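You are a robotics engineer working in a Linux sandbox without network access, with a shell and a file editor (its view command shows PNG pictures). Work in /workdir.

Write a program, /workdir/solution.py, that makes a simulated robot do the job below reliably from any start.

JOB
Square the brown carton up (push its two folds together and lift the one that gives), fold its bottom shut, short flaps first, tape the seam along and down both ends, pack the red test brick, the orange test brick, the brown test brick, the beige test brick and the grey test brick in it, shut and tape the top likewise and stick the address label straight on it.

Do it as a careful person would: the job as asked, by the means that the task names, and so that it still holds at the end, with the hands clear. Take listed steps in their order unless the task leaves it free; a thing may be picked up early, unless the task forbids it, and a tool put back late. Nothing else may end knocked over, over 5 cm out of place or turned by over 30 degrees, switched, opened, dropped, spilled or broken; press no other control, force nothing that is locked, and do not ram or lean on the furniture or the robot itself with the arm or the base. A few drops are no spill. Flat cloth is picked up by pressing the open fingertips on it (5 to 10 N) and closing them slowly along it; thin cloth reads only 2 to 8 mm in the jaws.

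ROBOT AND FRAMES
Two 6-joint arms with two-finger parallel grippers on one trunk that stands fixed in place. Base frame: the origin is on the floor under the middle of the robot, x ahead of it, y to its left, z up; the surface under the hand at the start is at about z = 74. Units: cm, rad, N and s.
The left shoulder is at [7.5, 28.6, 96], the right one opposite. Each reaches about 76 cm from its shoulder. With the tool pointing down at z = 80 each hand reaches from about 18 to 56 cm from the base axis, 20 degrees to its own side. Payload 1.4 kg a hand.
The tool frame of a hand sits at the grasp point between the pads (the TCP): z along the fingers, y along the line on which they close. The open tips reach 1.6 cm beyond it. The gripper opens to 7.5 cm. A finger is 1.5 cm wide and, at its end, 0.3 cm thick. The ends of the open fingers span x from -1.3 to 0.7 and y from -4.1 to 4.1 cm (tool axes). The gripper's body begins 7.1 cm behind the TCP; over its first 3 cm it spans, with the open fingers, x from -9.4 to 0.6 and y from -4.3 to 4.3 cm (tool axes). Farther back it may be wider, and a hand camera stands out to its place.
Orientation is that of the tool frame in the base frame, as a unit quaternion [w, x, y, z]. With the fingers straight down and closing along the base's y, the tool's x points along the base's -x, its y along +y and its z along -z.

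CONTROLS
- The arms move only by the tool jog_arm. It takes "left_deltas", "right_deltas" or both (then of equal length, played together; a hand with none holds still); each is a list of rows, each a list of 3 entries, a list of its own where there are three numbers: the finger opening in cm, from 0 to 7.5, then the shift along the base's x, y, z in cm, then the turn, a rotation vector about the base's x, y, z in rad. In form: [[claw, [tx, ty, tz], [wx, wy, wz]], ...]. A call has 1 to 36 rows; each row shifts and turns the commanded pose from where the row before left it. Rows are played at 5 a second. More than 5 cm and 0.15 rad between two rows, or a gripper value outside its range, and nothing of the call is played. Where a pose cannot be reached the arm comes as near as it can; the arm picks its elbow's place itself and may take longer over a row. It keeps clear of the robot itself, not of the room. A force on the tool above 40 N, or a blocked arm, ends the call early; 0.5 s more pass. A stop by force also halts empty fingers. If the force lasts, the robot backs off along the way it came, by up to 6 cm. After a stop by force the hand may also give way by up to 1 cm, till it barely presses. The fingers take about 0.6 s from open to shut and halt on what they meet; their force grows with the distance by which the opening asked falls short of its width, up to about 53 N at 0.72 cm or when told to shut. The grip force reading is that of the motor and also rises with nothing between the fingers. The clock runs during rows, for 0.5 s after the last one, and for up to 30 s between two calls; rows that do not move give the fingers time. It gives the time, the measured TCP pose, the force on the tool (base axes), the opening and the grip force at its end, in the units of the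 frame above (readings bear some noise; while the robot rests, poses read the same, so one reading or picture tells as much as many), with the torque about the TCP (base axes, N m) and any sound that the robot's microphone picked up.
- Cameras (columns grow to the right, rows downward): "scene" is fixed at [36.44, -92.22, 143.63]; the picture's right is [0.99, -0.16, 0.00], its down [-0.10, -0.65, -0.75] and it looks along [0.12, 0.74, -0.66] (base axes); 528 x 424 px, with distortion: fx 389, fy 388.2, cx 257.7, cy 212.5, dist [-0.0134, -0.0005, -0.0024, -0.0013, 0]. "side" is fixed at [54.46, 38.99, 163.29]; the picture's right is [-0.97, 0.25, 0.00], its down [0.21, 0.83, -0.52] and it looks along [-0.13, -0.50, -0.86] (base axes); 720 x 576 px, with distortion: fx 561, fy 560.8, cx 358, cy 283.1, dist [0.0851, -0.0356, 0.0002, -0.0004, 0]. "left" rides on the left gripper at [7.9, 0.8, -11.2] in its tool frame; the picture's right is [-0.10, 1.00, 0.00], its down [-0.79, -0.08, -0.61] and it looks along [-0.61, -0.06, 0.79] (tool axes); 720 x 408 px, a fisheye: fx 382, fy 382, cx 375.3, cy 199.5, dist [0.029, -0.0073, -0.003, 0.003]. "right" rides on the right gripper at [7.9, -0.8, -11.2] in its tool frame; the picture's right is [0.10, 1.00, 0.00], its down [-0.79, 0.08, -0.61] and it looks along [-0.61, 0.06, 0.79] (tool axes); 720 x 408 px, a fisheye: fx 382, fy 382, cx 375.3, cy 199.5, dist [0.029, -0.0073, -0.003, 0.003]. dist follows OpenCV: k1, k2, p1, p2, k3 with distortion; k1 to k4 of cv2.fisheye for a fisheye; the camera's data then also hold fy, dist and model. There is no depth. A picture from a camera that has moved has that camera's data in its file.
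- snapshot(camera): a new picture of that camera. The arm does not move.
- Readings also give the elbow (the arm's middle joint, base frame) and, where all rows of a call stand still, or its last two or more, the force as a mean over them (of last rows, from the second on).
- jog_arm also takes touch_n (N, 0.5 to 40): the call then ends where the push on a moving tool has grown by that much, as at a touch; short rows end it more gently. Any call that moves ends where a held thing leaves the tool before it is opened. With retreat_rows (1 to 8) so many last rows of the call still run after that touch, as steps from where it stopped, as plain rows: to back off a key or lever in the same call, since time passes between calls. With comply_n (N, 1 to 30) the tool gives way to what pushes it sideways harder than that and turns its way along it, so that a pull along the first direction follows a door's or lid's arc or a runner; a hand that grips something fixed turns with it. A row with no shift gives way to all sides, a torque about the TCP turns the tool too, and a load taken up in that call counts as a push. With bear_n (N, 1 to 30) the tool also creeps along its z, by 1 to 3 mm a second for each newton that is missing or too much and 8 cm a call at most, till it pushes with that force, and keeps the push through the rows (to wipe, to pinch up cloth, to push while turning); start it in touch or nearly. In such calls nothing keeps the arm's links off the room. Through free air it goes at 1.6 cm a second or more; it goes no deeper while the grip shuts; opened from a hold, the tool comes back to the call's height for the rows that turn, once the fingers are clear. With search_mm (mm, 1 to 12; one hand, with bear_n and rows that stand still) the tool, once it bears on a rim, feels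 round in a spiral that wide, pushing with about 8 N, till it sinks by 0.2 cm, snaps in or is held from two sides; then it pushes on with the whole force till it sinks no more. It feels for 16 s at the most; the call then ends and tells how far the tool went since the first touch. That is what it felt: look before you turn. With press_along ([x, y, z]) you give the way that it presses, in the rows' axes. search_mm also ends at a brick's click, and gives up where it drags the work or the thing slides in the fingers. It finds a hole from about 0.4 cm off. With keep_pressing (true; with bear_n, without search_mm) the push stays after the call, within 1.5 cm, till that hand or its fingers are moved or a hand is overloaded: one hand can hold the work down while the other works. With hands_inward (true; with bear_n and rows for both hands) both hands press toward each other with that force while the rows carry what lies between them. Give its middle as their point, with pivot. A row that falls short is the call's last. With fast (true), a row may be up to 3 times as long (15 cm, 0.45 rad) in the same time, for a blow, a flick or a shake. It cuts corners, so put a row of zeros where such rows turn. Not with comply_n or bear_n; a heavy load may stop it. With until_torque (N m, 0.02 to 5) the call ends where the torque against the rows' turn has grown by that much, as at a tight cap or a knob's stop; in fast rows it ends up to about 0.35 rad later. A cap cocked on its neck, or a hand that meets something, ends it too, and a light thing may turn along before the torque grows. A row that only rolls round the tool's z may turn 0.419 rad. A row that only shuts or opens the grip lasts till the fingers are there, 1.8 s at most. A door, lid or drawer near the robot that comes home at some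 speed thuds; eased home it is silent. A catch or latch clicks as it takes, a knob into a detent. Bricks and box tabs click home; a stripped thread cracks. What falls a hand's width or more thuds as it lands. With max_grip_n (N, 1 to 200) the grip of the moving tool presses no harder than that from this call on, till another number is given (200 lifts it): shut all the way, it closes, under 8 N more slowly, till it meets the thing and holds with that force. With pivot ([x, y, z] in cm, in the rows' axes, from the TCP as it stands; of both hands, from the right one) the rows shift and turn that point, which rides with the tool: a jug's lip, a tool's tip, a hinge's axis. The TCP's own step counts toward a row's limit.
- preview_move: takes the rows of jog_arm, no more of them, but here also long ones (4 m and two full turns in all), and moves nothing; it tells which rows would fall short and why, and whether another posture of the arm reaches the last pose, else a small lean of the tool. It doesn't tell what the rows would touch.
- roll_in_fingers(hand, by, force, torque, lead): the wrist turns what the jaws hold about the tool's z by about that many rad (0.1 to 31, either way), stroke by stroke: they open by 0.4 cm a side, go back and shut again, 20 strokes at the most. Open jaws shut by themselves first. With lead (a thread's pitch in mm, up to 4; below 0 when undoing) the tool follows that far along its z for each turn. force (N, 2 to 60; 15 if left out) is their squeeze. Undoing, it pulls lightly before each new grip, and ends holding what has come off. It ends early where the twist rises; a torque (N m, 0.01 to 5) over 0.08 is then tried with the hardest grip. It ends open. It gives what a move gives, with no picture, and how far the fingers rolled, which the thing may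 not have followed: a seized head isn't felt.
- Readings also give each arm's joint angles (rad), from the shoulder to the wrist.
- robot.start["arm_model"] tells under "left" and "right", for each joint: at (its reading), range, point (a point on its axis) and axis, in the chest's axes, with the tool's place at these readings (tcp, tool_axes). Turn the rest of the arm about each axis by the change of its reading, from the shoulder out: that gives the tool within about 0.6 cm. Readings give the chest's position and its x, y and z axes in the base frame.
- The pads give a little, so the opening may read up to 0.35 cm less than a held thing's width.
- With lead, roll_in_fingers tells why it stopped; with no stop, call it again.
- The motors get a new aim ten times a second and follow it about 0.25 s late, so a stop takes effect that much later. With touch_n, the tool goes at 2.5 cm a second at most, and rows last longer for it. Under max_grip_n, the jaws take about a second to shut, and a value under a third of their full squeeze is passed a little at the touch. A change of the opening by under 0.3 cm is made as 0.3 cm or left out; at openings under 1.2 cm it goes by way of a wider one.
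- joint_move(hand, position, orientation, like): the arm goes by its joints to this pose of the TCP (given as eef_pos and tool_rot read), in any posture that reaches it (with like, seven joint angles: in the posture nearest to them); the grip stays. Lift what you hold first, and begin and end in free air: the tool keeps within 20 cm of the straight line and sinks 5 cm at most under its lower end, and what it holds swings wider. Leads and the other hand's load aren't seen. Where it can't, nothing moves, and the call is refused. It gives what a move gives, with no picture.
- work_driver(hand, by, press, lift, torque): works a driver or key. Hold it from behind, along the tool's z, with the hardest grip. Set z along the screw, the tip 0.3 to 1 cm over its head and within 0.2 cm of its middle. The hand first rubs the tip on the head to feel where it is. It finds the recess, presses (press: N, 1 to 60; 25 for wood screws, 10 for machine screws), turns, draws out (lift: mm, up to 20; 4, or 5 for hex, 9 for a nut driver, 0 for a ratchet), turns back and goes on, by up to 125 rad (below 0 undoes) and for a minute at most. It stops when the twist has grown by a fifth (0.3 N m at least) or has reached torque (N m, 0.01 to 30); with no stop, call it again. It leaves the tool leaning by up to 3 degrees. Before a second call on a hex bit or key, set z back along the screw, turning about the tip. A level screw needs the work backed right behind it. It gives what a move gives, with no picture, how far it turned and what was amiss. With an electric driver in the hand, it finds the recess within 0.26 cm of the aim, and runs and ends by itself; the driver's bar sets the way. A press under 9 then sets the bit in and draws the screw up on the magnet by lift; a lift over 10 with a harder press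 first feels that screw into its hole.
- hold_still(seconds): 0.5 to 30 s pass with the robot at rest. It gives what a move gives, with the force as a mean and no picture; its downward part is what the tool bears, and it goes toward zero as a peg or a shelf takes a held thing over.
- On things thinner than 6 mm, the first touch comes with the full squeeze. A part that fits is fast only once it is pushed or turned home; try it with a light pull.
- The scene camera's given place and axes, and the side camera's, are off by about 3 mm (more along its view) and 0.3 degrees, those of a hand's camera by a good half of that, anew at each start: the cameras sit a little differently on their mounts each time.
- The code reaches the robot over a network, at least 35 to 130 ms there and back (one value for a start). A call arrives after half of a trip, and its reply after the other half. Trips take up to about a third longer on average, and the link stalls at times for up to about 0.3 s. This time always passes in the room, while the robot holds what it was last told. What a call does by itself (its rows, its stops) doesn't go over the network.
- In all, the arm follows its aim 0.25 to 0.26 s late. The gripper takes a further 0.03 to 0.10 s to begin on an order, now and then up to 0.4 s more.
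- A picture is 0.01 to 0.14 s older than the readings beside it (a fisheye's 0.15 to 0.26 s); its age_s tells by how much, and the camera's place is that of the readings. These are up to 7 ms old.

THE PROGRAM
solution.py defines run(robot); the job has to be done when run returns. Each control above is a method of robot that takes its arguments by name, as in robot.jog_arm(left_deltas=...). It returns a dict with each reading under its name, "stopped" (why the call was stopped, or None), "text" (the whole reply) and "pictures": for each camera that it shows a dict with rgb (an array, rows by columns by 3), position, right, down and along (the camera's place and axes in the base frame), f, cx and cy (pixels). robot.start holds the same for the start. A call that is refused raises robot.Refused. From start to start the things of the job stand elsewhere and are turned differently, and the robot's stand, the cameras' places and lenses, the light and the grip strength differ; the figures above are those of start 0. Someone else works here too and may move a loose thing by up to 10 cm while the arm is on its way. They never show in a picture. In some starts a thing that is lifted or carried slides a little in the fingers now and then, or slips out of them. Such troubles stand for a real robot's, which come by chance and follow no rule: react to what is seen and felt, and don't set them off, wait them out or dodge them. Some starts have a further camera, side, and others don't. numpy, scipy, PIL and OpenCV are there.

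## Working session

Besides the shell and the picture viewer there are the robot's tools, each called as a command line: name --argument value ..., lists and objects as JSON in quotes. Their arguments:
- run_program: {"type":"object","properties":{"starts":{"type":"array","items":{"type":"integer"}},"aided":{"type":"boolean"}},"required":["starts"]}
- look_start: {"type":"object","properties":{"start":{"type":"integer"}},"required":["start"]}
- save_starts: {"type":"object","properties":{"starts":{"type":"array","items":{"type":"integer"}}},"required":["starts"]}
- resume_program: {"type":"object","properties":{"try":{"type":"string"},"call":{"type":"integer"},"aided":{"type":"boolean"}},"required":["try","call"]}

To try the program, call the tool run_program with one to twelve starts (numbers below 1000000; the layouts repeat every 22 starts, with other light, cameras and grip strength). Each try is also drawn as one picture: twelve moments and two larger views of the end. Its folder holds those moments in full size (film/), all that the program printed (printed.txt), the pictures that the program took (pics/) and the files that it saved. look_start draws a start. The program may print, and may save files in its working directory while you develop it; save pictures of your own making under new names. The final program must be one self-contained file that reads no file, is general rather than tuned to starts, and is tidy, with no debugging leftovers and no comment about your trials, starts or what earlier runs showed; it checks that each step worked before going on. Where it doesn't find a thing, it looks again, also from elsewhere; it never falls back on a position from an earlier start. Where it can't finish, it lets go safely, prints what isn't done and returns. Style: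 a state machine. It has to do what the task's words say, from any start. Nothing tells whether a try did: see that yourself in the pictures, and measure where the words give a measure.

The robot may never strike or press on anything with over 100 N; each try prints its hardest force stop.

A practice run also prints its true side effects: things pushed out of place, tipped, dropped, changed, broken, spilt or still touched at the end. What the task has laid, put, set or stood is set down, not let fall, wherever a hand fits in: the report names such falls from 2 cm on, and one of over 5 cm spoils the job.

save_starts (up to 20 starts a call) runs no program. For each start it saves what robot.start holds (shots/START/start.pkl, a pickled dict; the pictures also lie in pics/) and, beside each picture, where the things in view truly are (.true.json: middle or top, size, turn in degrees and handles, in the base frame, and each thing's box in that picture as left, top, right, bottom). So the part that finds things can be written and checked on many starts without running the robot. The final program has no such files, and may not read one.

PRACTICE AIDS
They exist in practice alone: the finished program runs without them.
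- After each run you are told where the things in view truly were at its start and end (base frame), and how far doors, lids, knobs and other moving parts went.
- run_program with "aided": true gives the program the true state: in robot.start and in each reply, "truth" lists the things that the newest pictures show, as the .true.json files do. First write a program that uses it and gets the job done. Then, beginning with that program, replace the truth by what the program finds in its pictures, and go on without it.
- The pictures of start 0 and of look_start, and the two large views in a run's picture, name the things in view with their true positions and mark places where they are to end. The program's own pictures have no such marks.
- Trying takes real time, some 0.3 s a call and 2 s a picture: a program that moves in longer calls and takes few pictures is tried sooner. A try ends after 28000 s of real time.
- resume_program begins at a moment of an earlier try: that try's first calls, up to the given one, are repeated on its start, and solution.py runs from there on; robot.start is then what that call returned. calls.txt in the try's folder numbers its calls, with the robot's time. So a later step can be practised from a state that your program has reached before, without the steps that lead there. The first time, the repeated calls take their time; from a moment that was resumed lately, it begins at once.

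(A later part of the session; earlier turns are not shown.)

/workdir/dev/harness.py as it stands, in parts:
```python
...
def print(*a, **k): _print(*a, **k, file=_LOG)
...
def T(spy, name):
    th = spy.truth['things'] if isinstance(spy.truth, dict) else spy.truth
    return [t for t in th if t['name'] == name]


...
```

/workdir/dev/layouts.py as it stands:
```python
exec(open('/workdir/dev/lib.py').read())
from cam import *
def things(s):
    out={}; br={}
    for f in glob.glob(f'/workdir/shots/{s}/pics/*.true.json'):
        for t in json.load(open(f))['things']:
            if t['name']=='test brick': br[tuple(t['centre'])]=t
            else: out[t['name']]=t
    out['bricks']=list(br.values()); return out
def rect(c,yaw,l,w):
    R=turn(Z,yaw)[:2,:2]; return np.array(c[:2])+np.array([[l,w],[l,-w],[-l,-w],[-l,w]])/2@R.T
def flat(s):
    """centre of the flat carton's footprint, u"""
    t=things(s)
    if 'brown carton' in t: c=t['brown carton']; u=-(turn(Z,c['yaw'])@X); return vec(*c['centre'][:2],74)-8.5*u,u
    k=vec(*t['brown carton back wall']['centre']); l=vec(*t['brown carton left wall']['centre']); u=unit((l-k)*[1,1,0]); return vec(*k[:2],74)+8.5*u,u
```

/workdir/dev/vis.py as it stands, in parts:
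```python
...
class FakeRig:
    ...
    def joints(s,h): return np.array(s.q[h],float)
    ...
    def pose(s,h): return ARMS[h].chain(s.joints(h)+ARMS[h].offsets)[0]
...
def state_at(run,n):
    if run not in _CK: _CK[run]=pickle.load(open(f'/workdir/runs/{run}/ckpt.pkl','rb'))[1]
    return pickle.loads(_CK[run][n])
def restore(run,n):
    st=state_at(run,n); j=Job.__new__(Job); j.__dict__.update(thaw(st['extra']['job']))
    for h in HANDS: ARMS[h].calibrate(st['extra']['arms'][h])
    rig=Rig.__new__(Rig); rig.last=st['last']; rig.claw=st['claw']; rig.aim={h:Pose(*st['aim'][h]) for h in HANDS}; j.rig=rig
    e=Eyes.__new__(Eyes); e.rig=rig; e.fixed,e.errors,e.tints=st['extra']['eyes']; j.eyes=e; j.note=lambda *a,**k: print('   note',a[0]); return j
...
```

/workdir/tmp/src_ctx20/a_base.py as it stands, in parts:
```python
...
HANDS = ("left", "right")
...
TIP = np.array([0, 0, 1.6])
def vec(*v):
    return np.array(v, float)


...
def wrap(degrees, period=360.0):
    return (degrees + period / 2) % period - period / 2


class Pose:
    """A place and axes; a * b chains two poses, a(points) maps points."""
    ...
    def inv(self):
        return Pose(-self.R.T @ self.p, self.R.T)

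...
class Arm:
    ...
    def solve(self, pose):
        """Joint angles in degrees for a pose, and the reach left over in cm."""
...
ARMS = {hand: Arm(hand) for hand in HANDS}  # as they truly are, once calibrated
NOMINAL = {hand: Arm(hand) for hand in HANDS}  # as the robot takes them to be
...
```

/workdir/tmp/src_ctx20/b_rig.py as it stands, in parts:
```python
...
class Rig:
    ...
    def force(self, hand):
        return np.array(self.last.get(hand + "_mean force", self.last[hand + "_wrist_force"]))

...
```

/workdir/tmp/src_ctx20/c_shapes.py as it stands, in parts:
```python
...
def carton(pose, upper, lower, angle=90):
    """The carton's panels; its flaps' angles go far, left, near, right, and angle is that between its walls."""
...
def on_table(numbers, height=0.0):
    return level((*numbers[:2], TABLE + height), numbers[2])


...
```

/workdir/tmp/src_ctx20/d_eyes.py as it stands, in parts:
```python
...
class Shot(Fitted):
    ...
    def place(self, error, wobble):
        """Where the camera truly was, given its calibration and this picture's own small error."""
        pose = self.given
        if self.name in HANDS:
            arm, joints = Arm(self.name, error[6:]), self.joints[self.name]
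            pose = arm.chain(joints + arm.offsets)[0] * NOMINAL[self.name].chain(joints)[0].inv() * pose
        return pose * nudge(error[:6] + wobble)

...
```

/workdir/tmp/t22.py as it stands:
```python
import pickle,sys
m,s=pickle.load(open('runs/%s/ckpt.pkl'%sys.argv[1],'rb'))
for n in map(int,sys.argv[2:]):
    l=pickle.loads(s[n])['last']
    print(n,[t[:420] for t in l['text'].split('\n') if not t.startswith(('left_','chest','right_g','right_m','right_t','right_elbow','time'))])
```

```bash
cd /workdir && cat > tmp/t92.py <<'EOF'
exec(open('/workdir/dev/vis.py').read())
import sys,re
run=sys.argv[1]; a,b=int(sys.argv[2]),int(sys.argv[3])
for n in range(a,b+1):
    try: j=restore(run,n)
    except KeyError: continue
    st=state_at(run,n); place=on_table(j.carton.numbers); out='#%d'%n
    for h in HANDS:
        p=place.inv()(j.rig.pose(h)(TIP)); s=place.inv()(Pose(*st['sent'][h])(TIP)) 
        out+=' | %s tip %s cmd %s F %s'%(h[0],np.round(p,1),np.round(s,1),np.round(place.R.T@j.rig.force(h)))
    tr=st['last'].get('truth'); 
    if tr:
        for t in (tr['things'] if isinstance(tr,dict) else tr):
            if t['name']=='brown carton': out+=' | c %s yaw %.0f'%(np.round(place.inv()(vec(*t['centre'])),1),wrap(t['yaw']+90-j.carton.numbers[2]))
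    print(out)
EOF
python3 tmp/t92.py 082_start302 47 57; echo; python3 tmp/t92.py 082_start302 88 97; echo; python3 tmp/t92.py 082_start302 151 177; echo;  python3 tmp/t92.py 082_start302 202 211; echo; python3 tmp/t92.py 082_start302 226 235; echo; python3 tmp/t92.py 082_start287 46 57
```

```text
#47 | l tip [-1.  15.3  9.1] cmd [-1.  14.8  9.2] F [-1.  5.  1.] | r tip [ -1.7 -24.9   7.2] cmd [  0.9 -23.7   9.3] F [ 3. -8. -1.]
#48 | l tip [-0.5 15.3  9.1] cmd [-0.6 14.9  9.2] F [-1.  5.  1.] | r tip [ -1.2 -24.8   7.2] cmd [  1.4 -23.6   9.3] F [ 3. -8. -1.]
#49 | l tip [-0.9 13.4  1.2] cmd [-1.  12.3  1.9] F [-3.  7.  2.] | r tip [ -1.2 -24.7   6.9] cmd [  1.4 -23.6   9.3] F [ 2. -5. -1.]
#50 | l tip [-1.  13.4  0.8] cmd [-1.7 14.4 -2.3] F [-2.  6. 10.] | r tip [ -1.2 -24.7   6.9] cmd [  1.4 -23.6   9.3] F [ 2. -6. -0.]
#51 | l tip [-1.  13.4  0.9] cmd [-1.7 14.4 -2.3] F [-2.  6. 10.] | r tip [ -1.2 -30.1   4.6] cmd [  0.8 -28.8   0.2] F [-12.  15.  16.]
#52 | l tip [-1.  13.4  0.8] cmd [-1.7 14.4 -2.3] F [-3.  8. 11.] | r tip [ -1.3 -29.4   1. ] cmd [  0.9 -28.4  -1.1] F [-10.  11.   8.]
#53 | l tip [-1.1 13.3  0.9] cmd [-2.5 12.9 -2.2] F [ 0.  5. 12.] | r tip [ -0.1 -27.4   1. ] cmd [  0.4 -20.3  -2.1] F [-5.  0.  9.]
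#54 | l tip [-1.1 13.3  0.9] cmd [-2.6 11.6 -1.2] F [-1. 12. 13.] | r tip [ -0.5 -23.1   1.1] cmd [  0.6 -18.2   1.2] F [ 1. -5.  2.]
#55 | l tip [-1.  10.5  0.9] cmd [-2.  14.2 -3.2] F [-1.  2.  6.] | r tip [ -1.3 -18.7   7.4] cmd [  0.4 -17.8   9.3] F [ 2. -2. -1.]
#56 | l tip [-1.1 10.7  0.8] cmd [-1.8 16.8 -4.6] F [-2. -1.  5.] | r tip [ -0.3 -28.5   1.3] cmd [  1.2 -27.3   0.8] F [-4.  7.  2.]
#57 | l tip [-0.9  9.6  2.5] cmd [-1.1  9.3  3.3] F [ 2. -5.  0.] | r tip [ -0.3 -28.5   1.3] cmd [  1.2 -27.3   0.8] F [-4.  5.  2.]

#88 | l tip [-1.1 15.3  9.6] cmd [-0.9 14.9  9.9] F [  2. -10.  -3.] | r tip [  0.1 -27.9  11.9] cmd [  2.  -25.9  12.2] F [-3.  4.  1.]
#89 | l tip [-1.2 15.7  9.6] cmd [-1.  15.3  9.9] F [  2. -10.  -3.] | r tip [  0.7 -27.4  11.9] cmd [  2.6 -25.4  12.2] F [-3.  4.  1.]
#90 | l tip [-0.8 12.9  3. ] cmd [-1.1 12.2  1.9] F [-1.  5.  1.] | r tip [  0.7 -27.4  12. ] cmd [  2.6 -25.4  12.2] F [ 2. -3.  1.]
#91 | l tip [-1.  13.5  0.9] cmd [-1.5 14.3 -2. ] F [-0.  1.  6.] | r tip [  0.8 -27.4  12. ] cmd [  2.6 -25.4  12.2] F [ 2. -3.  1.]
#92 | l tip [-1.  13.5  0.9] cmd [-1.5 14.3 -2. ] F [-0.  2.  7.] | r tip [ -0.9 -32.8   5.7] cmd [  0.9 -29.    0.4] F [-11.  10.  13.]
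#93 | l tip [-1.  13.5  0.9] cmd [-1.5 14.3 -2. ] F [-1.  2.  8.] | r tip [ -1.6 -30.3   1.3] cmd [  1.  -28.6  -0.9] F [-8. 10.  4.]
#94 | l tip [-1.1 13.2  1. ] cmd [-1.7 12.7 -0.3] F [-1.  7.  6.] | r tip [ -0.4 -26.3   1. ] cmd [  0.3 -20.6  -1.9] F [-3. -3.  8.]
#95 | l tip [-1.1 13.2  1.1] cmd [-1.9 11.5  0.7] F [1. 6. 4.] | r tip [ -0.5 -22.9   1.2] cmd [  0.4 -18.5   1.4] F [ 1. -5.  0.]
#96 | l tip [-1.9 11.3  1.1] cmd [-1.5 14.5 -2.7] F [-1. -5.  2.] | r tip [ -1.  -19.1   8.1] cmd [  0.4 -18.    9.2] F [ 3. -3. -1.]
#97 | l tip [-1.9 11.7  0.9] cmd [-1.5 17.  -4.3] F [-1. -7.  2.] | r tip [ -0.2 -28.4   1.5] cmd [  1.2 -27.6   1. ] F [-4.  7.  2.]

#151 | l tip [-1.1 15.5  8.9] cmd [-1.2 14.8  9.7] F [ 1. -2.  1.] | r tip [ -0.5 -27.4  11.5] cmd [  1.  -24.8  10.3] F [ 3. -7.  1.]
#152 | l tip [-1.  16.3  8.9] cmd [-1.2 15.6  9.7] F [ 1. -2.  1.] | r tip [ -0.3 -26.6  11.5] cmd [  1.3 -24.   10.3] F [ 3. -7.  1.]
#153 | l tip [-1.  13.7  1.1] cmd [-1.3 12.2  2. ] F [-0.  6.  3.] | r tip [ -0.2 -26.4  11.4] cmd [  1.3 -24.   10.3] F [-2.  2.  0.]
#154 | l tip [-1.  13.8  0.9] cmd [-1.4 14.3 -1.8] F [ 0. 11. 12.] | r tip [ -0.3 -26.4  11.2] cmd [  1.3 -24.   10.3] F [-2.  3.  1.]
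#155 | l tip [-1.  13.8  0.9] cmd [-1.4 14.3 -1.8] F [-1. 11. 13.] | r tip [ -1.4 -30.6   1.9] cmd [  0.7 -29.4   0.8] F [-7. 12.  1.]
#156 | l tip [-1.  13.8  0.9] cmd [-1.4 14.3 -1.8] F [ 0. 11. 13.] | r tip [ -0.9 -31.1   1.6] cmd [  0.8 -29.1  -0.4] F [-2.  1.  1.]
#157 | l tip [-1.1 13.7  0.9] cmd [-1.6 12.1 -0.9] F [-0. 15. 13.] | r tip [ -0.9 -27.7   1.2] cmd [  0.6 -20.8  -1.5] F [-2. -4.  3.]
#158 | l tip [-1.1 13.6  0.9] cmd [-1.7 10.6  0.3] F [ 0.  9. 12.] | r tip [ -0.7 -27.6   3.2] cmd [  0.8 -18.6   1.9] F [  3. -14.  -2.]
#159 | l tip [-1.1 13.7  0.9] cmd [-1.3 13.4 -2.1] F [-1.  7. 14.] | r tip [ -0.5 -24.5  10.8] cmd [  0.5 -18.2   9.3] F [  4. -11.  -0.]
#160 | l tip [-1.2 13.8  0.8] cmd [-1.2 14.4 -2.7] F [-0.  6. 14.] | r tip [  0.  -15.6  17.1] cmd [  0.2 -10.7  14.2] F [ 2. -8.  4.]
#161 | l tip [-1.1 13.9  0.7] cmd [-1.2 16.4 -3.6] F [-0.  7. 14.] | r tip [ -0.8 -26.1   9. ] cmd [  0.8 -23.7   7.4] F [-4.  7.  0.]
#162 | l tip [-0.9 13.7  1.2] cmd [-0.9 12.6  2.8] F [ 1. -5. -1.] | r tip [ -0.8 -29.7  13.9] cmd [  1.1 -27.5  13.6] F [ 5. -9.  2.]
#163 | l tip [-0.9 16.8  9.4] cmd [-0.9 15.7  9.6] F [-0. -2.  3.] | r tip [ -0.8 -29.6  13.9] cmd [  1.1 -27.5  13.6] F [  6. -10.   0.]
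#164 | l tip [-0.9 16.8  9.3] cmd [-0.8 16.2 10. ] F [-1.  0.  3.] | r tip [ -1.1 -24.   13.8] cmd [  0.7 -22.1  13.7] F [  6. -10.   1.]
#165 | l tip [-1.1 16.9  7.9] cmd [-1.1 16.1  8.3] F [-1.  5.  1.] | r tip [ -0.8 -25.1  14.9] cmd [  1.1 -23.3  15.2] F [-0.  0. -0.]
#166 | l tip [-1.  16.2  8.7] cmd [-1.  15.4 10. ] F [-1.  1. -2.] | r tip [ -1.  -24.6  14.8] cmd [  0.8 -22.6  14.2] F [-3.  4. -1.]
#167 | l tip [-1.  16.2  8.7] cmd [-1.  15.4 10. ] F [-1.  1. -2.] | r tip [ -1.  -24.6  14.8] cmd [  0.8 -22.6  14.2] F [-3.  4. -1.]
#168 | l tip [-1.5 16.7  8.7] cmd [-1.4 16.  10. ] F [-1.  1. -2.] | r tip [ -1.6 -24.1  14.8] cmd [  0.3 -22.1  14.2] F [-3.  4. -1.]
#169 | l tip [-1.1 12.7  1.9] cmd [-0.9 12.3  2. ] F [-0.  3.  1.] | r tip [ -1.6 -24.1  14.8] cmd [  0.3 -22.1  14.2] F [-2.  4. -2.]
#170 | l tip [-1.1 12.4  1.7] cmd [-1.1 14.4 -1.9] F [-1.  8. 11.] | r tip [ -1.6 -24.1  14.8] cmd [  0.3 -22.1  14.2] F [-2.  4. -2.]
#171 | l tip [-1.1 12.4  1.6] cmd [-1.1 14.4 -1.9] F [-1.  7.  9.] | r tip [ -1.  -25.3   5.8] cmd [  1.  -24.2   5.1] F [-5. 11. -0.]
#172 | l tip [-1.2 11.3  1.7] cmd [-1.4 13.4 -1.8] F [-0.  4. 10.] | r tip [ -1.2 -14.7  13. ] cmd [  0.9 -12.8  13.5] F [ 3. -6. -0.]
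#173 | l tip [-1.2 11.4  1.5] cmd [-1.4 14.5 -2.5] F [-0.  7.  9.] | r tip [-3.9 -3.5 14.2] cmd [-2.4 -1.8 14.3] F [ 4. -6. -0.]
#174 | l tip [-1.  25.9 13.3] cmd [-0.9 26.  14.2] F [-0. -4. -1.] | r tip [-3.9 -3.4 14.2] cmd [-2.4 -1.8 14.3] F [ 2. -5.  0.]
#175 | l tip [14.8 39.5 23.9] cmd [15.3 40.1 24.1] F [-4.  2. -2.] | r tip [-3.9 -3.4 14.2] cmd [-2.4 -1.8 14.3] F [ 3. -5.  0.]
#176 | l tip [14.8 39.5 23.9] cmd [15.3 40.1 24.1] F [-4.  1. -2.] | r tip [-3.8  6.8 10. ] cmd [-2.9  7.9  9.5] F [ 3. -5. -0.]
#177 | l tip [14.8 39.5 24. ] cmd [15.3 40.1 24.1] F [-4.  1. -2.] | r tip [-1.  -7.4 24.1] cmd [ 0.4 -5.9 23.2] F [-3.  6. -3.]

#202 | l tip [-1.1 15.5  9.3] cmd [-1.3 14.6 10.2] F [ 0.  4. -0.] | r tip [ -1.  -26.3  10.4] cmd [  1.1 -24.5  11.1] F [-5.  9. -2.]
#203 | l tip [-2.1 16.2  9.3] cmd [-2.4 15.4 10.2] F [-0.  4. -0.] | r tip [ -1.6 -25.5  10.4] cmd [  0.5 -23.7  11.1] F [-6.  9. -2.]
#204 | l tip [-0.9 13.4  1.6] cmd [-1.  12.3  1.9] F [-1.  5.  2.] | r tip [ -1.4 -25.9  11. ] cmd [  0.5 -23.7  11.1] F [-3.  7. -1.]
#205 | l tip [-1.  13.4  0.9] cmd [-1.2 14.4 -1.8] F [-1.  9. 11.] | r tip [ -1.4 -26.   11.1] cmd [  0.5 -23.7  11.1] F [-3.  6. -2.]
#206 | l tip [-1.  13.4  0.9] cmd [-1.2 14.4 -1.8] F [-1.  9. 13.] | r tip [ -1.4 -30.6   3.7] cmd [  1.1 -29.1   1.4] F [-8. 14.  5.]
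#207 | l tip [-1.1 13.5  0.8] cmd [-1.2 14.4 -1.8] F [-1.  9. 12.] | r tip [ -1.2 -30.5   1.1] cmd [  1.1 -28.8   0.2] F [-5.  9.  1.]
#208 | l tip [-1.2 13.4  0.9] cmd [-1.5 12.1 -0.9] F [ 0.  6. 12.] | r tip [ -0.7 -25.8   1. ] cmd [  0.5 -20.8  -0.9] F [ 3. -8.  4.]
#209 | l tip [-1.2 13.3  1. ] cmd [-1.7 10.6  0.3] F [ 0. 11. 11.] | r tip [ -1.4 -20.8   1.4] cmd [  0.7 -18.5   2.4] F [ 2. -5. -2.]
#210 | l tip [-1.3 10.   1. ] cmd [-1.2 13.4 -2.1] F [ 0. -4.  3.] | r tip [ -1.3 -19.7   8.5] cmd [  0.5 -18.2   9.3] F [ 4. -4. -1.]
#211 | l tip [-1.3 10.5  0.8] cmd [-1.1 16.5 -3.7] F [-1. -1.  5.] | r tip [ -0.8 -28.8   1.8] cmd [  1.2 -27.7   1.9] F [-1.  2. -1.]

#226 | l tip [-1.  15.5  9.1] cmd [-1.4 15.   9.3] F [1. 4. 1.] | r tip [ -1.  -26.3  10.1] cmd [  1.2 -24.7   9.4] F [ 5. -9.  0.]
#227 | l tip [-0.6 15.7  9.1] cmd [-1.  15.2  9.3] F [1. 4. 1.] | r tip [ -0.2 -26.2  10.1] cmd [  1.9 -24.6   9.4] F [ 5. -9.  0.]
#228 | l tip [-0.9 13.3  1.5] cmd [-1.5 12.4  2. ] F [ 0. 11.  2.] | r tip [ -0.3 -26.    9.7] cmd [  1.9 -24.6   9.4] F [ 3. -5. -0.]
#229 | l tip [-1.  13.3  1.1] cmd [-1.5 14.7 -2.3] F [-0.  6. 10.] | r tip [ -0.4 -26.    9.7] cmd [  1.9 -24.6   9.4] F [ 3. -5. -0.]
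#230 | l tip [-1.  13.3  1. ] cmd [-1.5 14.7 -2.3] F [0. 3. 9.] | r tip [ -1.1 -31.8   3.4] cmd [  1.1 -29.7   0.8] F [-5. 15.  1.]
#231 | l tip [-1.  13.3  1. ] cmd [-1.5 14.7 -2.3] F [1. 2. 9.] | r tip [ -1.3 -31.4   1.6] cmd [  1.1 -29.3  -0.5] F [-5. 12.  2.]
#232 | l tip [-1.  13.3  1.1] cmd [-1.4 13.1 -0.7] F [ 1. 11.  9.] | r tip [ -1.2 -26.    1.2] cmd [  1.7 -21.2  -1.7] F [-3.  1.  4.]
#233 | l tip [-0.9 13.2  1.2] cmd [-1.4 12.   0.2] F [ 0.  8. 10.] | r tip [ -0.7 -21.3   1.8] cmd [  1.9 -18.9   1. ] F [-2.  1. -0.]
#234 | l tip [-1.1 10.4  1.1] cmd [-1.4 14.8 -3.4] F [ 0. -3.  4.] | r tip [ -0.7 -20.3  10. ] cmd [  1.3 -18.6   9.9] F [ 1. -1. -1.]
#235 | l tip [-1.2 10.9  1. ] cmd [-1.4 17.2 -4.9] F [ -0. -11.   3.] | r tip [ -0.7 -29.7   3.3] cmd [  1.3 -27.7   1.5] F [-0.  2.  0.]

#46 | l tip [-0.9 15.5  9. ] cmd [-0.8 13.6  8. ] F [-5.  4.  0.] | r tip [ -1.2 -26.7   9.7] cmd [ -0.5 -28.1  10.2] F [-3.  1.  0.]
#47 | l tip [-0.8 15.9  9. ] cmd [-0.7 14.1  8. ] F [-5.  4.  0.] | r tip [ -1.3 -26.2   9.7] cmd [ -0.7 -27.7  10.2] F [-3.  1.  0.]
#48 | l tip [-0.6 12.9  1.9] cmd [-1.  11.6  0.3] F [0. 0. 2.] | r tip [ -1.2 -26.2   9.7] cmd [ -0.7 -27.7  10.2] F [ 1. -1.  0.]
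#49 | l tip [-0.8 13.1  1. ] cmd [-2.4 12.7 -3. ] F [-1.  2.  9.] | r tip [ -1.1 -26.1   9.8] cmd [ -0.7 -27.7  10.2] F [-1. -1.  1.]
#50 | l tip [-0.8 13.1  1. ] cmd [-2.4 12.7 -3. ] F [-0.  1.  9.] | r tip [ -0.9 -31.2   1.6] cmd [ -0.9 -32.8   1.4] F [ 0. -1.  2.]
#51 | l tip [-0.8 13.1  0.9] cmd [-2.4 12.7 -3. ] F [-1.  2. 10.] | r tip [ -0.9 -30.8   0.4] cmd [ -0.9 -32.3   0.1] F [-1. -0.  4.]
#52 | l tip [-0.8 12.9  0.9] cmd [-3.7 11.1 -3.7] F [-3.  7. 12.] | r tip [ -0.7 -27.5   0.4] cmd [ -1.9 -25.7  -0.2] F [-2. -4.  3.]
#53 | l tip [-0.9 12.8  1. ] cmd [-3.8  9.9 -3.2] F [-4. 10. 13.] | r tip [ -1.3 -27.2   1.8] cmd [ -2.  -23.6   2.4] F [  4. -11.  -3.]
#54 | l tip [-0.7 13.1  0.9] cmd [-3.5 12.  -3.5] F [ 1.  4. 11.] | r tip [ -0.3 -24.   10.2] cmd [ -1.1 -22.   10.7] F [-1. -6. -2.]
#55 | l tip [-0.7 13.1  0.9] cmd [-3.4 12.7 -3.7] F [-4.  5. 10.] | r tip [  0.1 -14.6  16.6] cmd [ -1.2 -14.2  16. ] F [-2. -4.  1.]
#56 | l tip [-0.6 13.3  0.9] cmd [-3.3 14.2 -4. ] F [ 2. -1.  9.] | r tip [ -0.9 -25.7   8.2] cmd [ -0.9 -27.    8.1] F [2. 0. 3.]
#57 | l tip [-0.4 13.4  1.2] cmd [-0.5 12.2  1.4] F [ 2. -2. -2.] | r tip [ -1.  -29.2  12.9] cmd [ -0.5 -30.8  14.5] F [ 1. -0. -2.]
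```

```bash
cd /workdir && cat > tmp/t93.py <<'EOF'
exec(open('/workdir/dev/vis.py').read())
import sys
run=sys.argv[1]; a,b=int(sys.argv[2]),int(sys.argv[3]); h=sys.argv[4] if len(sys.argv)>4 else 'right'
for n in range(a,b+1):
    try: j=restore(run,n)
    except KeyError: continue
    st=state_at(run,n); q=j.rig.joints(h); c=NOMINAL[h].solve(Pose(*st['sent'][h]))[0]
    print('#%d t%.1f'%(n,st['last']['time']),np.round(q,1),'cmd-q',np.round(c-q,1),'M',st['last'][h+'_moment'])
print(ARMS[h].offsets, j.eyes.errors[h].round(1))
EOF
python3 tmp/t93.py 082_start302 42 57; python3 tmp/t93.py 082_start302 83 97; python3 tmp/t93.py 082_start302 121 124;  python3 tmp/t93.py 082_start287 46 57; python3 tmp/t22.py 082_start302 51 86 92 123 | cut -c1-900
```

```text
#42 t92.2 [-19.8  23.3 101.3  37.7  73.1 -26.9] cmd-q [ 0.5 -1.3 -1.4  0.4  0.2  0.7] M [0.07, -0.09, -0.01]
#43 t97.5 [-19.8  23.3 101.2  37.7  73.1 -26.9] cmd-q [ 0.5 -1.3 -1.2  0.4  0.2  0.7] M [0.08, -0.1, 0.01]
#44 t101.2 [-40.1  72.1  26.6  77.   55.6 -43.6] cmd-q [-0.3  1.  -1.1  0.6 -0.5 -0.4] M [-0.06, 0.12, -0.07]
#45 t102.4 [-39.4  68.1  25.8  71.2  55.  -41.9] cmd-q [ 0.1 -0.2 -1.2 -0.2 -0.5  0.2] M [-0.12, 0.02, 0.05]
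#46 t103.9 [-39.2  75.   22.4  78.8  54.6 -41.7] cmd-q [-0.2 -3.4  2.7 -3.7 -0.2 -0.3] M [0.11, 0.15, 0.0]
#47 t103.9 [-39.2  75.   22.4  78.8  54.6 -41.7] cmd-q [-0.2 -3.4  2.7 -3.7 -0.2 -0.3] M [0.11, 0.15, 0.0]
#48 t103.9 [-39.2  75.   22.4  78.8  54.6 -41.7] cmd-q [-0.2 -3.4  2.7 -3.7 -0.2 -0.3] M [0.11, 0.15, 0.0]
#49 t107.2 [-39.2  74.8  23.6  77.9  54.6 -41.7] cmd-q [-0.2 -3.2  1.4 -2.9 -0.2 -0.3] M [0.06, 0.08, 0.0]
#50 t110.0 [-39.2  74.8  23.6  77.9  54.6 -41.7] cmd-q [-0.2 -3.2  1.4 -2.9 -0.2 -0.3] M [0.05, 0.05, 0.0]
#51 t112.7 [-39.5  67.9  42.   55.2  63.4 -45.9] cmd-q [-0.1  3.6  2.  -7.4  1.2 -1.7] M [-0.15, 0.15, 0.02]
#52 t114.3 [-39.3  70.3  45.4  50.7  62.9 -45.5] cmd-q [ 0.1  1.4  1.3 -5.9  1.8 -1.7] M [-0.02, 0.08, 0.05]
#53 t118.3 [-37.3  65.2  56.2  42.7  62.4 -44. ] cmd-q [ 1.3  1.1  4.1  3.1 -2.3  0.5] M [-0.32, -0.17, 0.07]
#54 t120.8 [-36.   63.7  58.2  49.1  59.2 -43.5] cmd-q [ 0.9 -1.5  2.9  2.3 -1.1  0.8] M [-0.25, -0.15, 0.02]
#55 t125.5 [-32.8  49.5  70.   51.9  61.4 -40.2] cmd-q [-0.7 -2.8  0.5 -1.7  0.7 -1. ] M [0.06, -0.01, -0.01]
#56 t130.8 [-37.6  65.   56.1  41.6  64.3 -44.6] cmd-q [-0.6 -1.2  2.4 -3.7  1.  -1.3] M [0.06, -0.02, -0.01]
#57 t132.4 [-37.6  65.   56.1  41.6  64.3 -44.6] cmd-q [-0.6 -1.2  2.4 -3.7  1.  -1.3] M [0.05, 0.03, 0.0]
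[-0.25  0.41  0.02 -5.89  1.97 -3.23] [-0.1  0.1 -0.1  0.   0.   0.1 -0.2  0.4  0.  -5.9  2.  -3.2 -0.1 -0.6 -0.1]
#83 t174.6 [-12.5  20.6 104.8  37.1  71.1 -30.8] cmd-q [ 0.9 -1.3 -1.1  0.9  1.1  0.3] M [0.05, -0.09, -0.05]
#84 t178.4 [-12.5  20.5 104.7  37.1  71.1 -30.8] cmd-q [ 0.9 -1.2 -1.   0.9  1.1  0.3] M [0.01, -0.08, -0.03]
#85 t182.2 [-33.8  76.4  17.8  84.5  54.8 -45.1] cmd-q [-0.3  1.   2.2  0.6 -0.5 -0.4] M [0.04, 0.22, -0.04]
#86 t184.0 [-33.8  71.9  17.3  80.5  54.6 -45.1] cmd-q [-0.3 -1.1  2.7 -1.2 -0.5 -0.4] M [-0.12, -0.05, -0.09]
#87 t185.5 [-33.4  69.3  23.5  77.1  54.6 -44.7] cmd-q [-0.1 -1.2  1.8 -1.5 -0.4  0.2] M [-0.09, -0.12, 0.03]
#88 t185.5 [-33.4  69.3  23.5  77.1  54.6 -44.7] cmd-q [-0.1 -1.2  1.8 -1.5 -0.4  0.2] M [-0.09, -0.12, 0.03]
#89 t185.5 [-33.4  69.3  23.5  77.1  54.6 -44.7] cmd-q [-0.1 -1.2  1.8 -1.5 -0.4  0.2] M [-0.09, -0.12, 0.03]
#90 t188.7 [-33.4  69.4  23.3  77.2  54.6 -44.8] cmd-q [-0.1 -1.2  2.  -1.5 -0.4  0.4] M [-0.05, -0.03, 0.02]
#91 t191.5 [-33.3  69.4  23.3  77.2  54.6 -44.8] cmd-q [-0.3 -1.2  2.  -1.5 -0.4  0.4] M [-0.03, -0.06, 0.06]
#92 t194.6 [-34.3  61.7  52.9  45.2  65.6 -47. ] cmd-q [ 0.5  4.5  1.3 -2.1 -1.1 -1. ] M [0.14, 0.11, 0.02]
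#93 t196.2 [-33.6  64.   57.2  43.6  65.4 -46.8] cmd-q [ 0.1  2.7 -0.9 -3.2 -0.8 -0.8] M [-0.17, 0.02, 0.01]
#94 t200.0 [-31.3  60.7  64.7  41.   62.2 -44.3] cmd-q [ 0.9  1.6  3.3  1.4 -2.2  0.3] M [-0.01, 0.04, 0.01]
#95 t202.5 [-29.9  59.1  67.   45.   59.7 -43.4] cmd-q [ 0.5 -1.   1.8  3.1 -1.7  0.4] M [-0.26, -0.16, 0.02]
#96 t207.2 [-26.9  45.1  76.3  48.7  61.7 -40.7] cmd-q [-0.9 -2.   0.5 -1.   0.3 -0.9] M [0.08, 0.06, 0.02]
#97 t212.3 [-31.6  60.1  65.3  36.8  64.6 -45. ] cmd-q [-0.9 -0.3  0.7 -2.3  0.6 -1.3] M [0.14, 0.04, 0.03]
[-0.25  0.41  0.02 -5.89  1.97 -3.23] [-0.1  0.1 -0.1  0.   0.   0.1 -0.2  0.4  0.  -5.9  2.  -3.2 -0.1 -0.6 -0.1]
#121 t247.9 [-34.9  68.1  17.2  70.6  53.  -53.5] cmd-q [ 0.2 -5.6  7.7 -5.7 -0.8  0.4] M [0.03, 0.2, -0.09]
#122 t253.4 [-34.9  64.9  17.8  69.   53.  -53.5] cmd-q [ 0.2 -2.4  7.  -4.1 -0.8  0.4] M [-0.09, -0.07, -0.08]
#123 t257.2 [-50.8   3.9  94.5  76.8  45.5 -74.5] cmd-q [ 0.1  0.1 -0.1  0.2  0.1 -0.1] M [-0.11, -0.11, 0.04]
#124 t258.0 [-50.8   3.9  94.4  77.3  45.5 -74.5] cmd-q [-0.3 -0.7 -0.4  0.6 -0.5 -0.4] M [-0.07, -0.06, -0.01]
[-0.25  0.41  0.02 -5.89  1.97 -3.23] [-0.1  0.1 -0.1  0.   0.   0.1 -0.2  0.4  0.  -5.9  2.  -3.2 -0.1 -0.6 -0.1]
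#46 t102.3 [-26.1  28.1 103.   22.3  65.1 -13.8] cmd-q [ 0.3  0.4 -0.7 -1.2 -0.5  0.5] M [-0.02, 0.08, 0.03]
#47 t102.3 [-26.1  28.1 103.   22.3  65.1 -13.8] cmd-q [ 0.3  0.4 -0.7 -1.2 -0.5  0.5] M [-0.02, 0.08, 0.03]
#48 t105.7 [-26.1  28.1 103.   22.   64.9 -13.6] cmd-q [ 0.3  0.4 -0.7 -0.9 -0.3  0.3] M [-0.08, 0.13, 0.0]
#49 t108.3 [-26.   28.1 102.9  22.   64.9 -13.6] cmd-q [ 0.2  0.4 -0.5 -0.9 -0.3  0.3] M [-0.06, 0.09, -0.01]
#50 t110.9 [-25.9  37.6 109.1   1.5  78.1 -20.7] cmd-q [ 0.3  0.6  0.3 -1.   1.  -0.6] M [0.13, 0.09, 0.02]
#51 t112.5 [-25.4  39.  110.1  -1.1  78.2 -20.7] cmd-q [ 0.4  0.9  0.  -1.1  1.1  0.2] M [0.18, 0.08, 0.07]
#52 t115.8 [-21.8  37.6 113.2  -3.2  78.2 -17.4] cmd-q [ 1.7  0.4  0.4  3.4 -4.2  1.5] M [-0.15, -0.05, -0.08]
#53 t118.0 [-21.6  34.7 113.2   0.8  78.5 -17.3] cmd-q [ 2.8 -0.9  0.3  4.5 -7.3  2.4] M [0.0, 0.02, 0.04]
#54 t122.1 [-15.9  22.1 111.1  12.4  82.7 -12.8] cmd-q [ 1.9 -0.8 -0.3  3.7 -4.7  2.2] M [-0.12, -0.12, 0.07]
#55 t125.2 [ -2.   13.2 108.2  21.8  89.4  -0.9] cmd-q [ 1.   0.9 -0.3  2.6 -2.3  1.3] M [-0.15, -0.08, 0.02]
#56 t128.2 [-18.   24.8 111.7  10.3  82.8 -14.3] cmd-q [-0.1  0.7 -0.1 -0.5 -0.6 -0.2] M [0.01, 0.13, -0.1]
#57 t130.4 [-23.3  22.6 102.8  22.4  79.4 -18.8] cmd-q [ 0.3 -0.9 -1.1  0.5  0.4  0.3] M [-0.05, -0.1, 0.05]
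[-0.44  0.01  0.03  1.48  0.78 -2.14] [ 0.  -0.  -0.2 -0.1 -0.  -0.  -0.4  0.   0.   1.5  0.8 -2.1  0.5  1.1  0.1]
51 ['right_eef_pos: [51.14, -61.19, 79.56]', 'right_wrist_force: [-15.3, 12.0, 15.9]', 'right_joint angles: [-0.689, 1.185, 0.0, 0.733, 0.963, 1.107, -0.801]', "right joints allow a turn about the tool's z of: [0.524, -1.222]"]
86 ['right_eef_pos: [53.6, -53.31, 87.58]', 'right_wrist_force: [-0.3, 1.2, 2.1]', 'right_joint angles: [-0.59, 1.255, 0.0, 0.302, 1.405, 0.953, -0.787]', "left joints allow a turn about the tool's z of: [3.491, -0.524]", "right joints allow a turn about the tool's z of: [0.0, -1.222]", 'stops so far: 1', 'stopped in row 3 (right hand): the arm was blocked; the commanded pose is now the measured one']
92 ['right_eef_pos: [54.04, -57.97, 80.38]', 'right_wrist_force: [-13.4, 5.4, 12.9]', 'right_joint angles: [-0.599, 1.077, 0.0, 0.923, 0.789, 1.145, -0.82]', "right joints allow a turn about the tool's z of: [2.967, -1.222]", 'stops so far: 1']
123 ['right_eef_pos: [31.39, -47.47, 102.45]', 'right_wrist_force: [-1.9, 4.1, -5.7]', 'right_joint angles: [-0.887, 0.068, 0.0, 1.649, 1.34, 0.794, -1.3]', "right joints allow a turn about the tool's z of: [3.491, -0.698]", 'stops so far: 2', 'stopped in row 13 (right hand): the arm was blocked; the commanded pose is now the measured one']
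```

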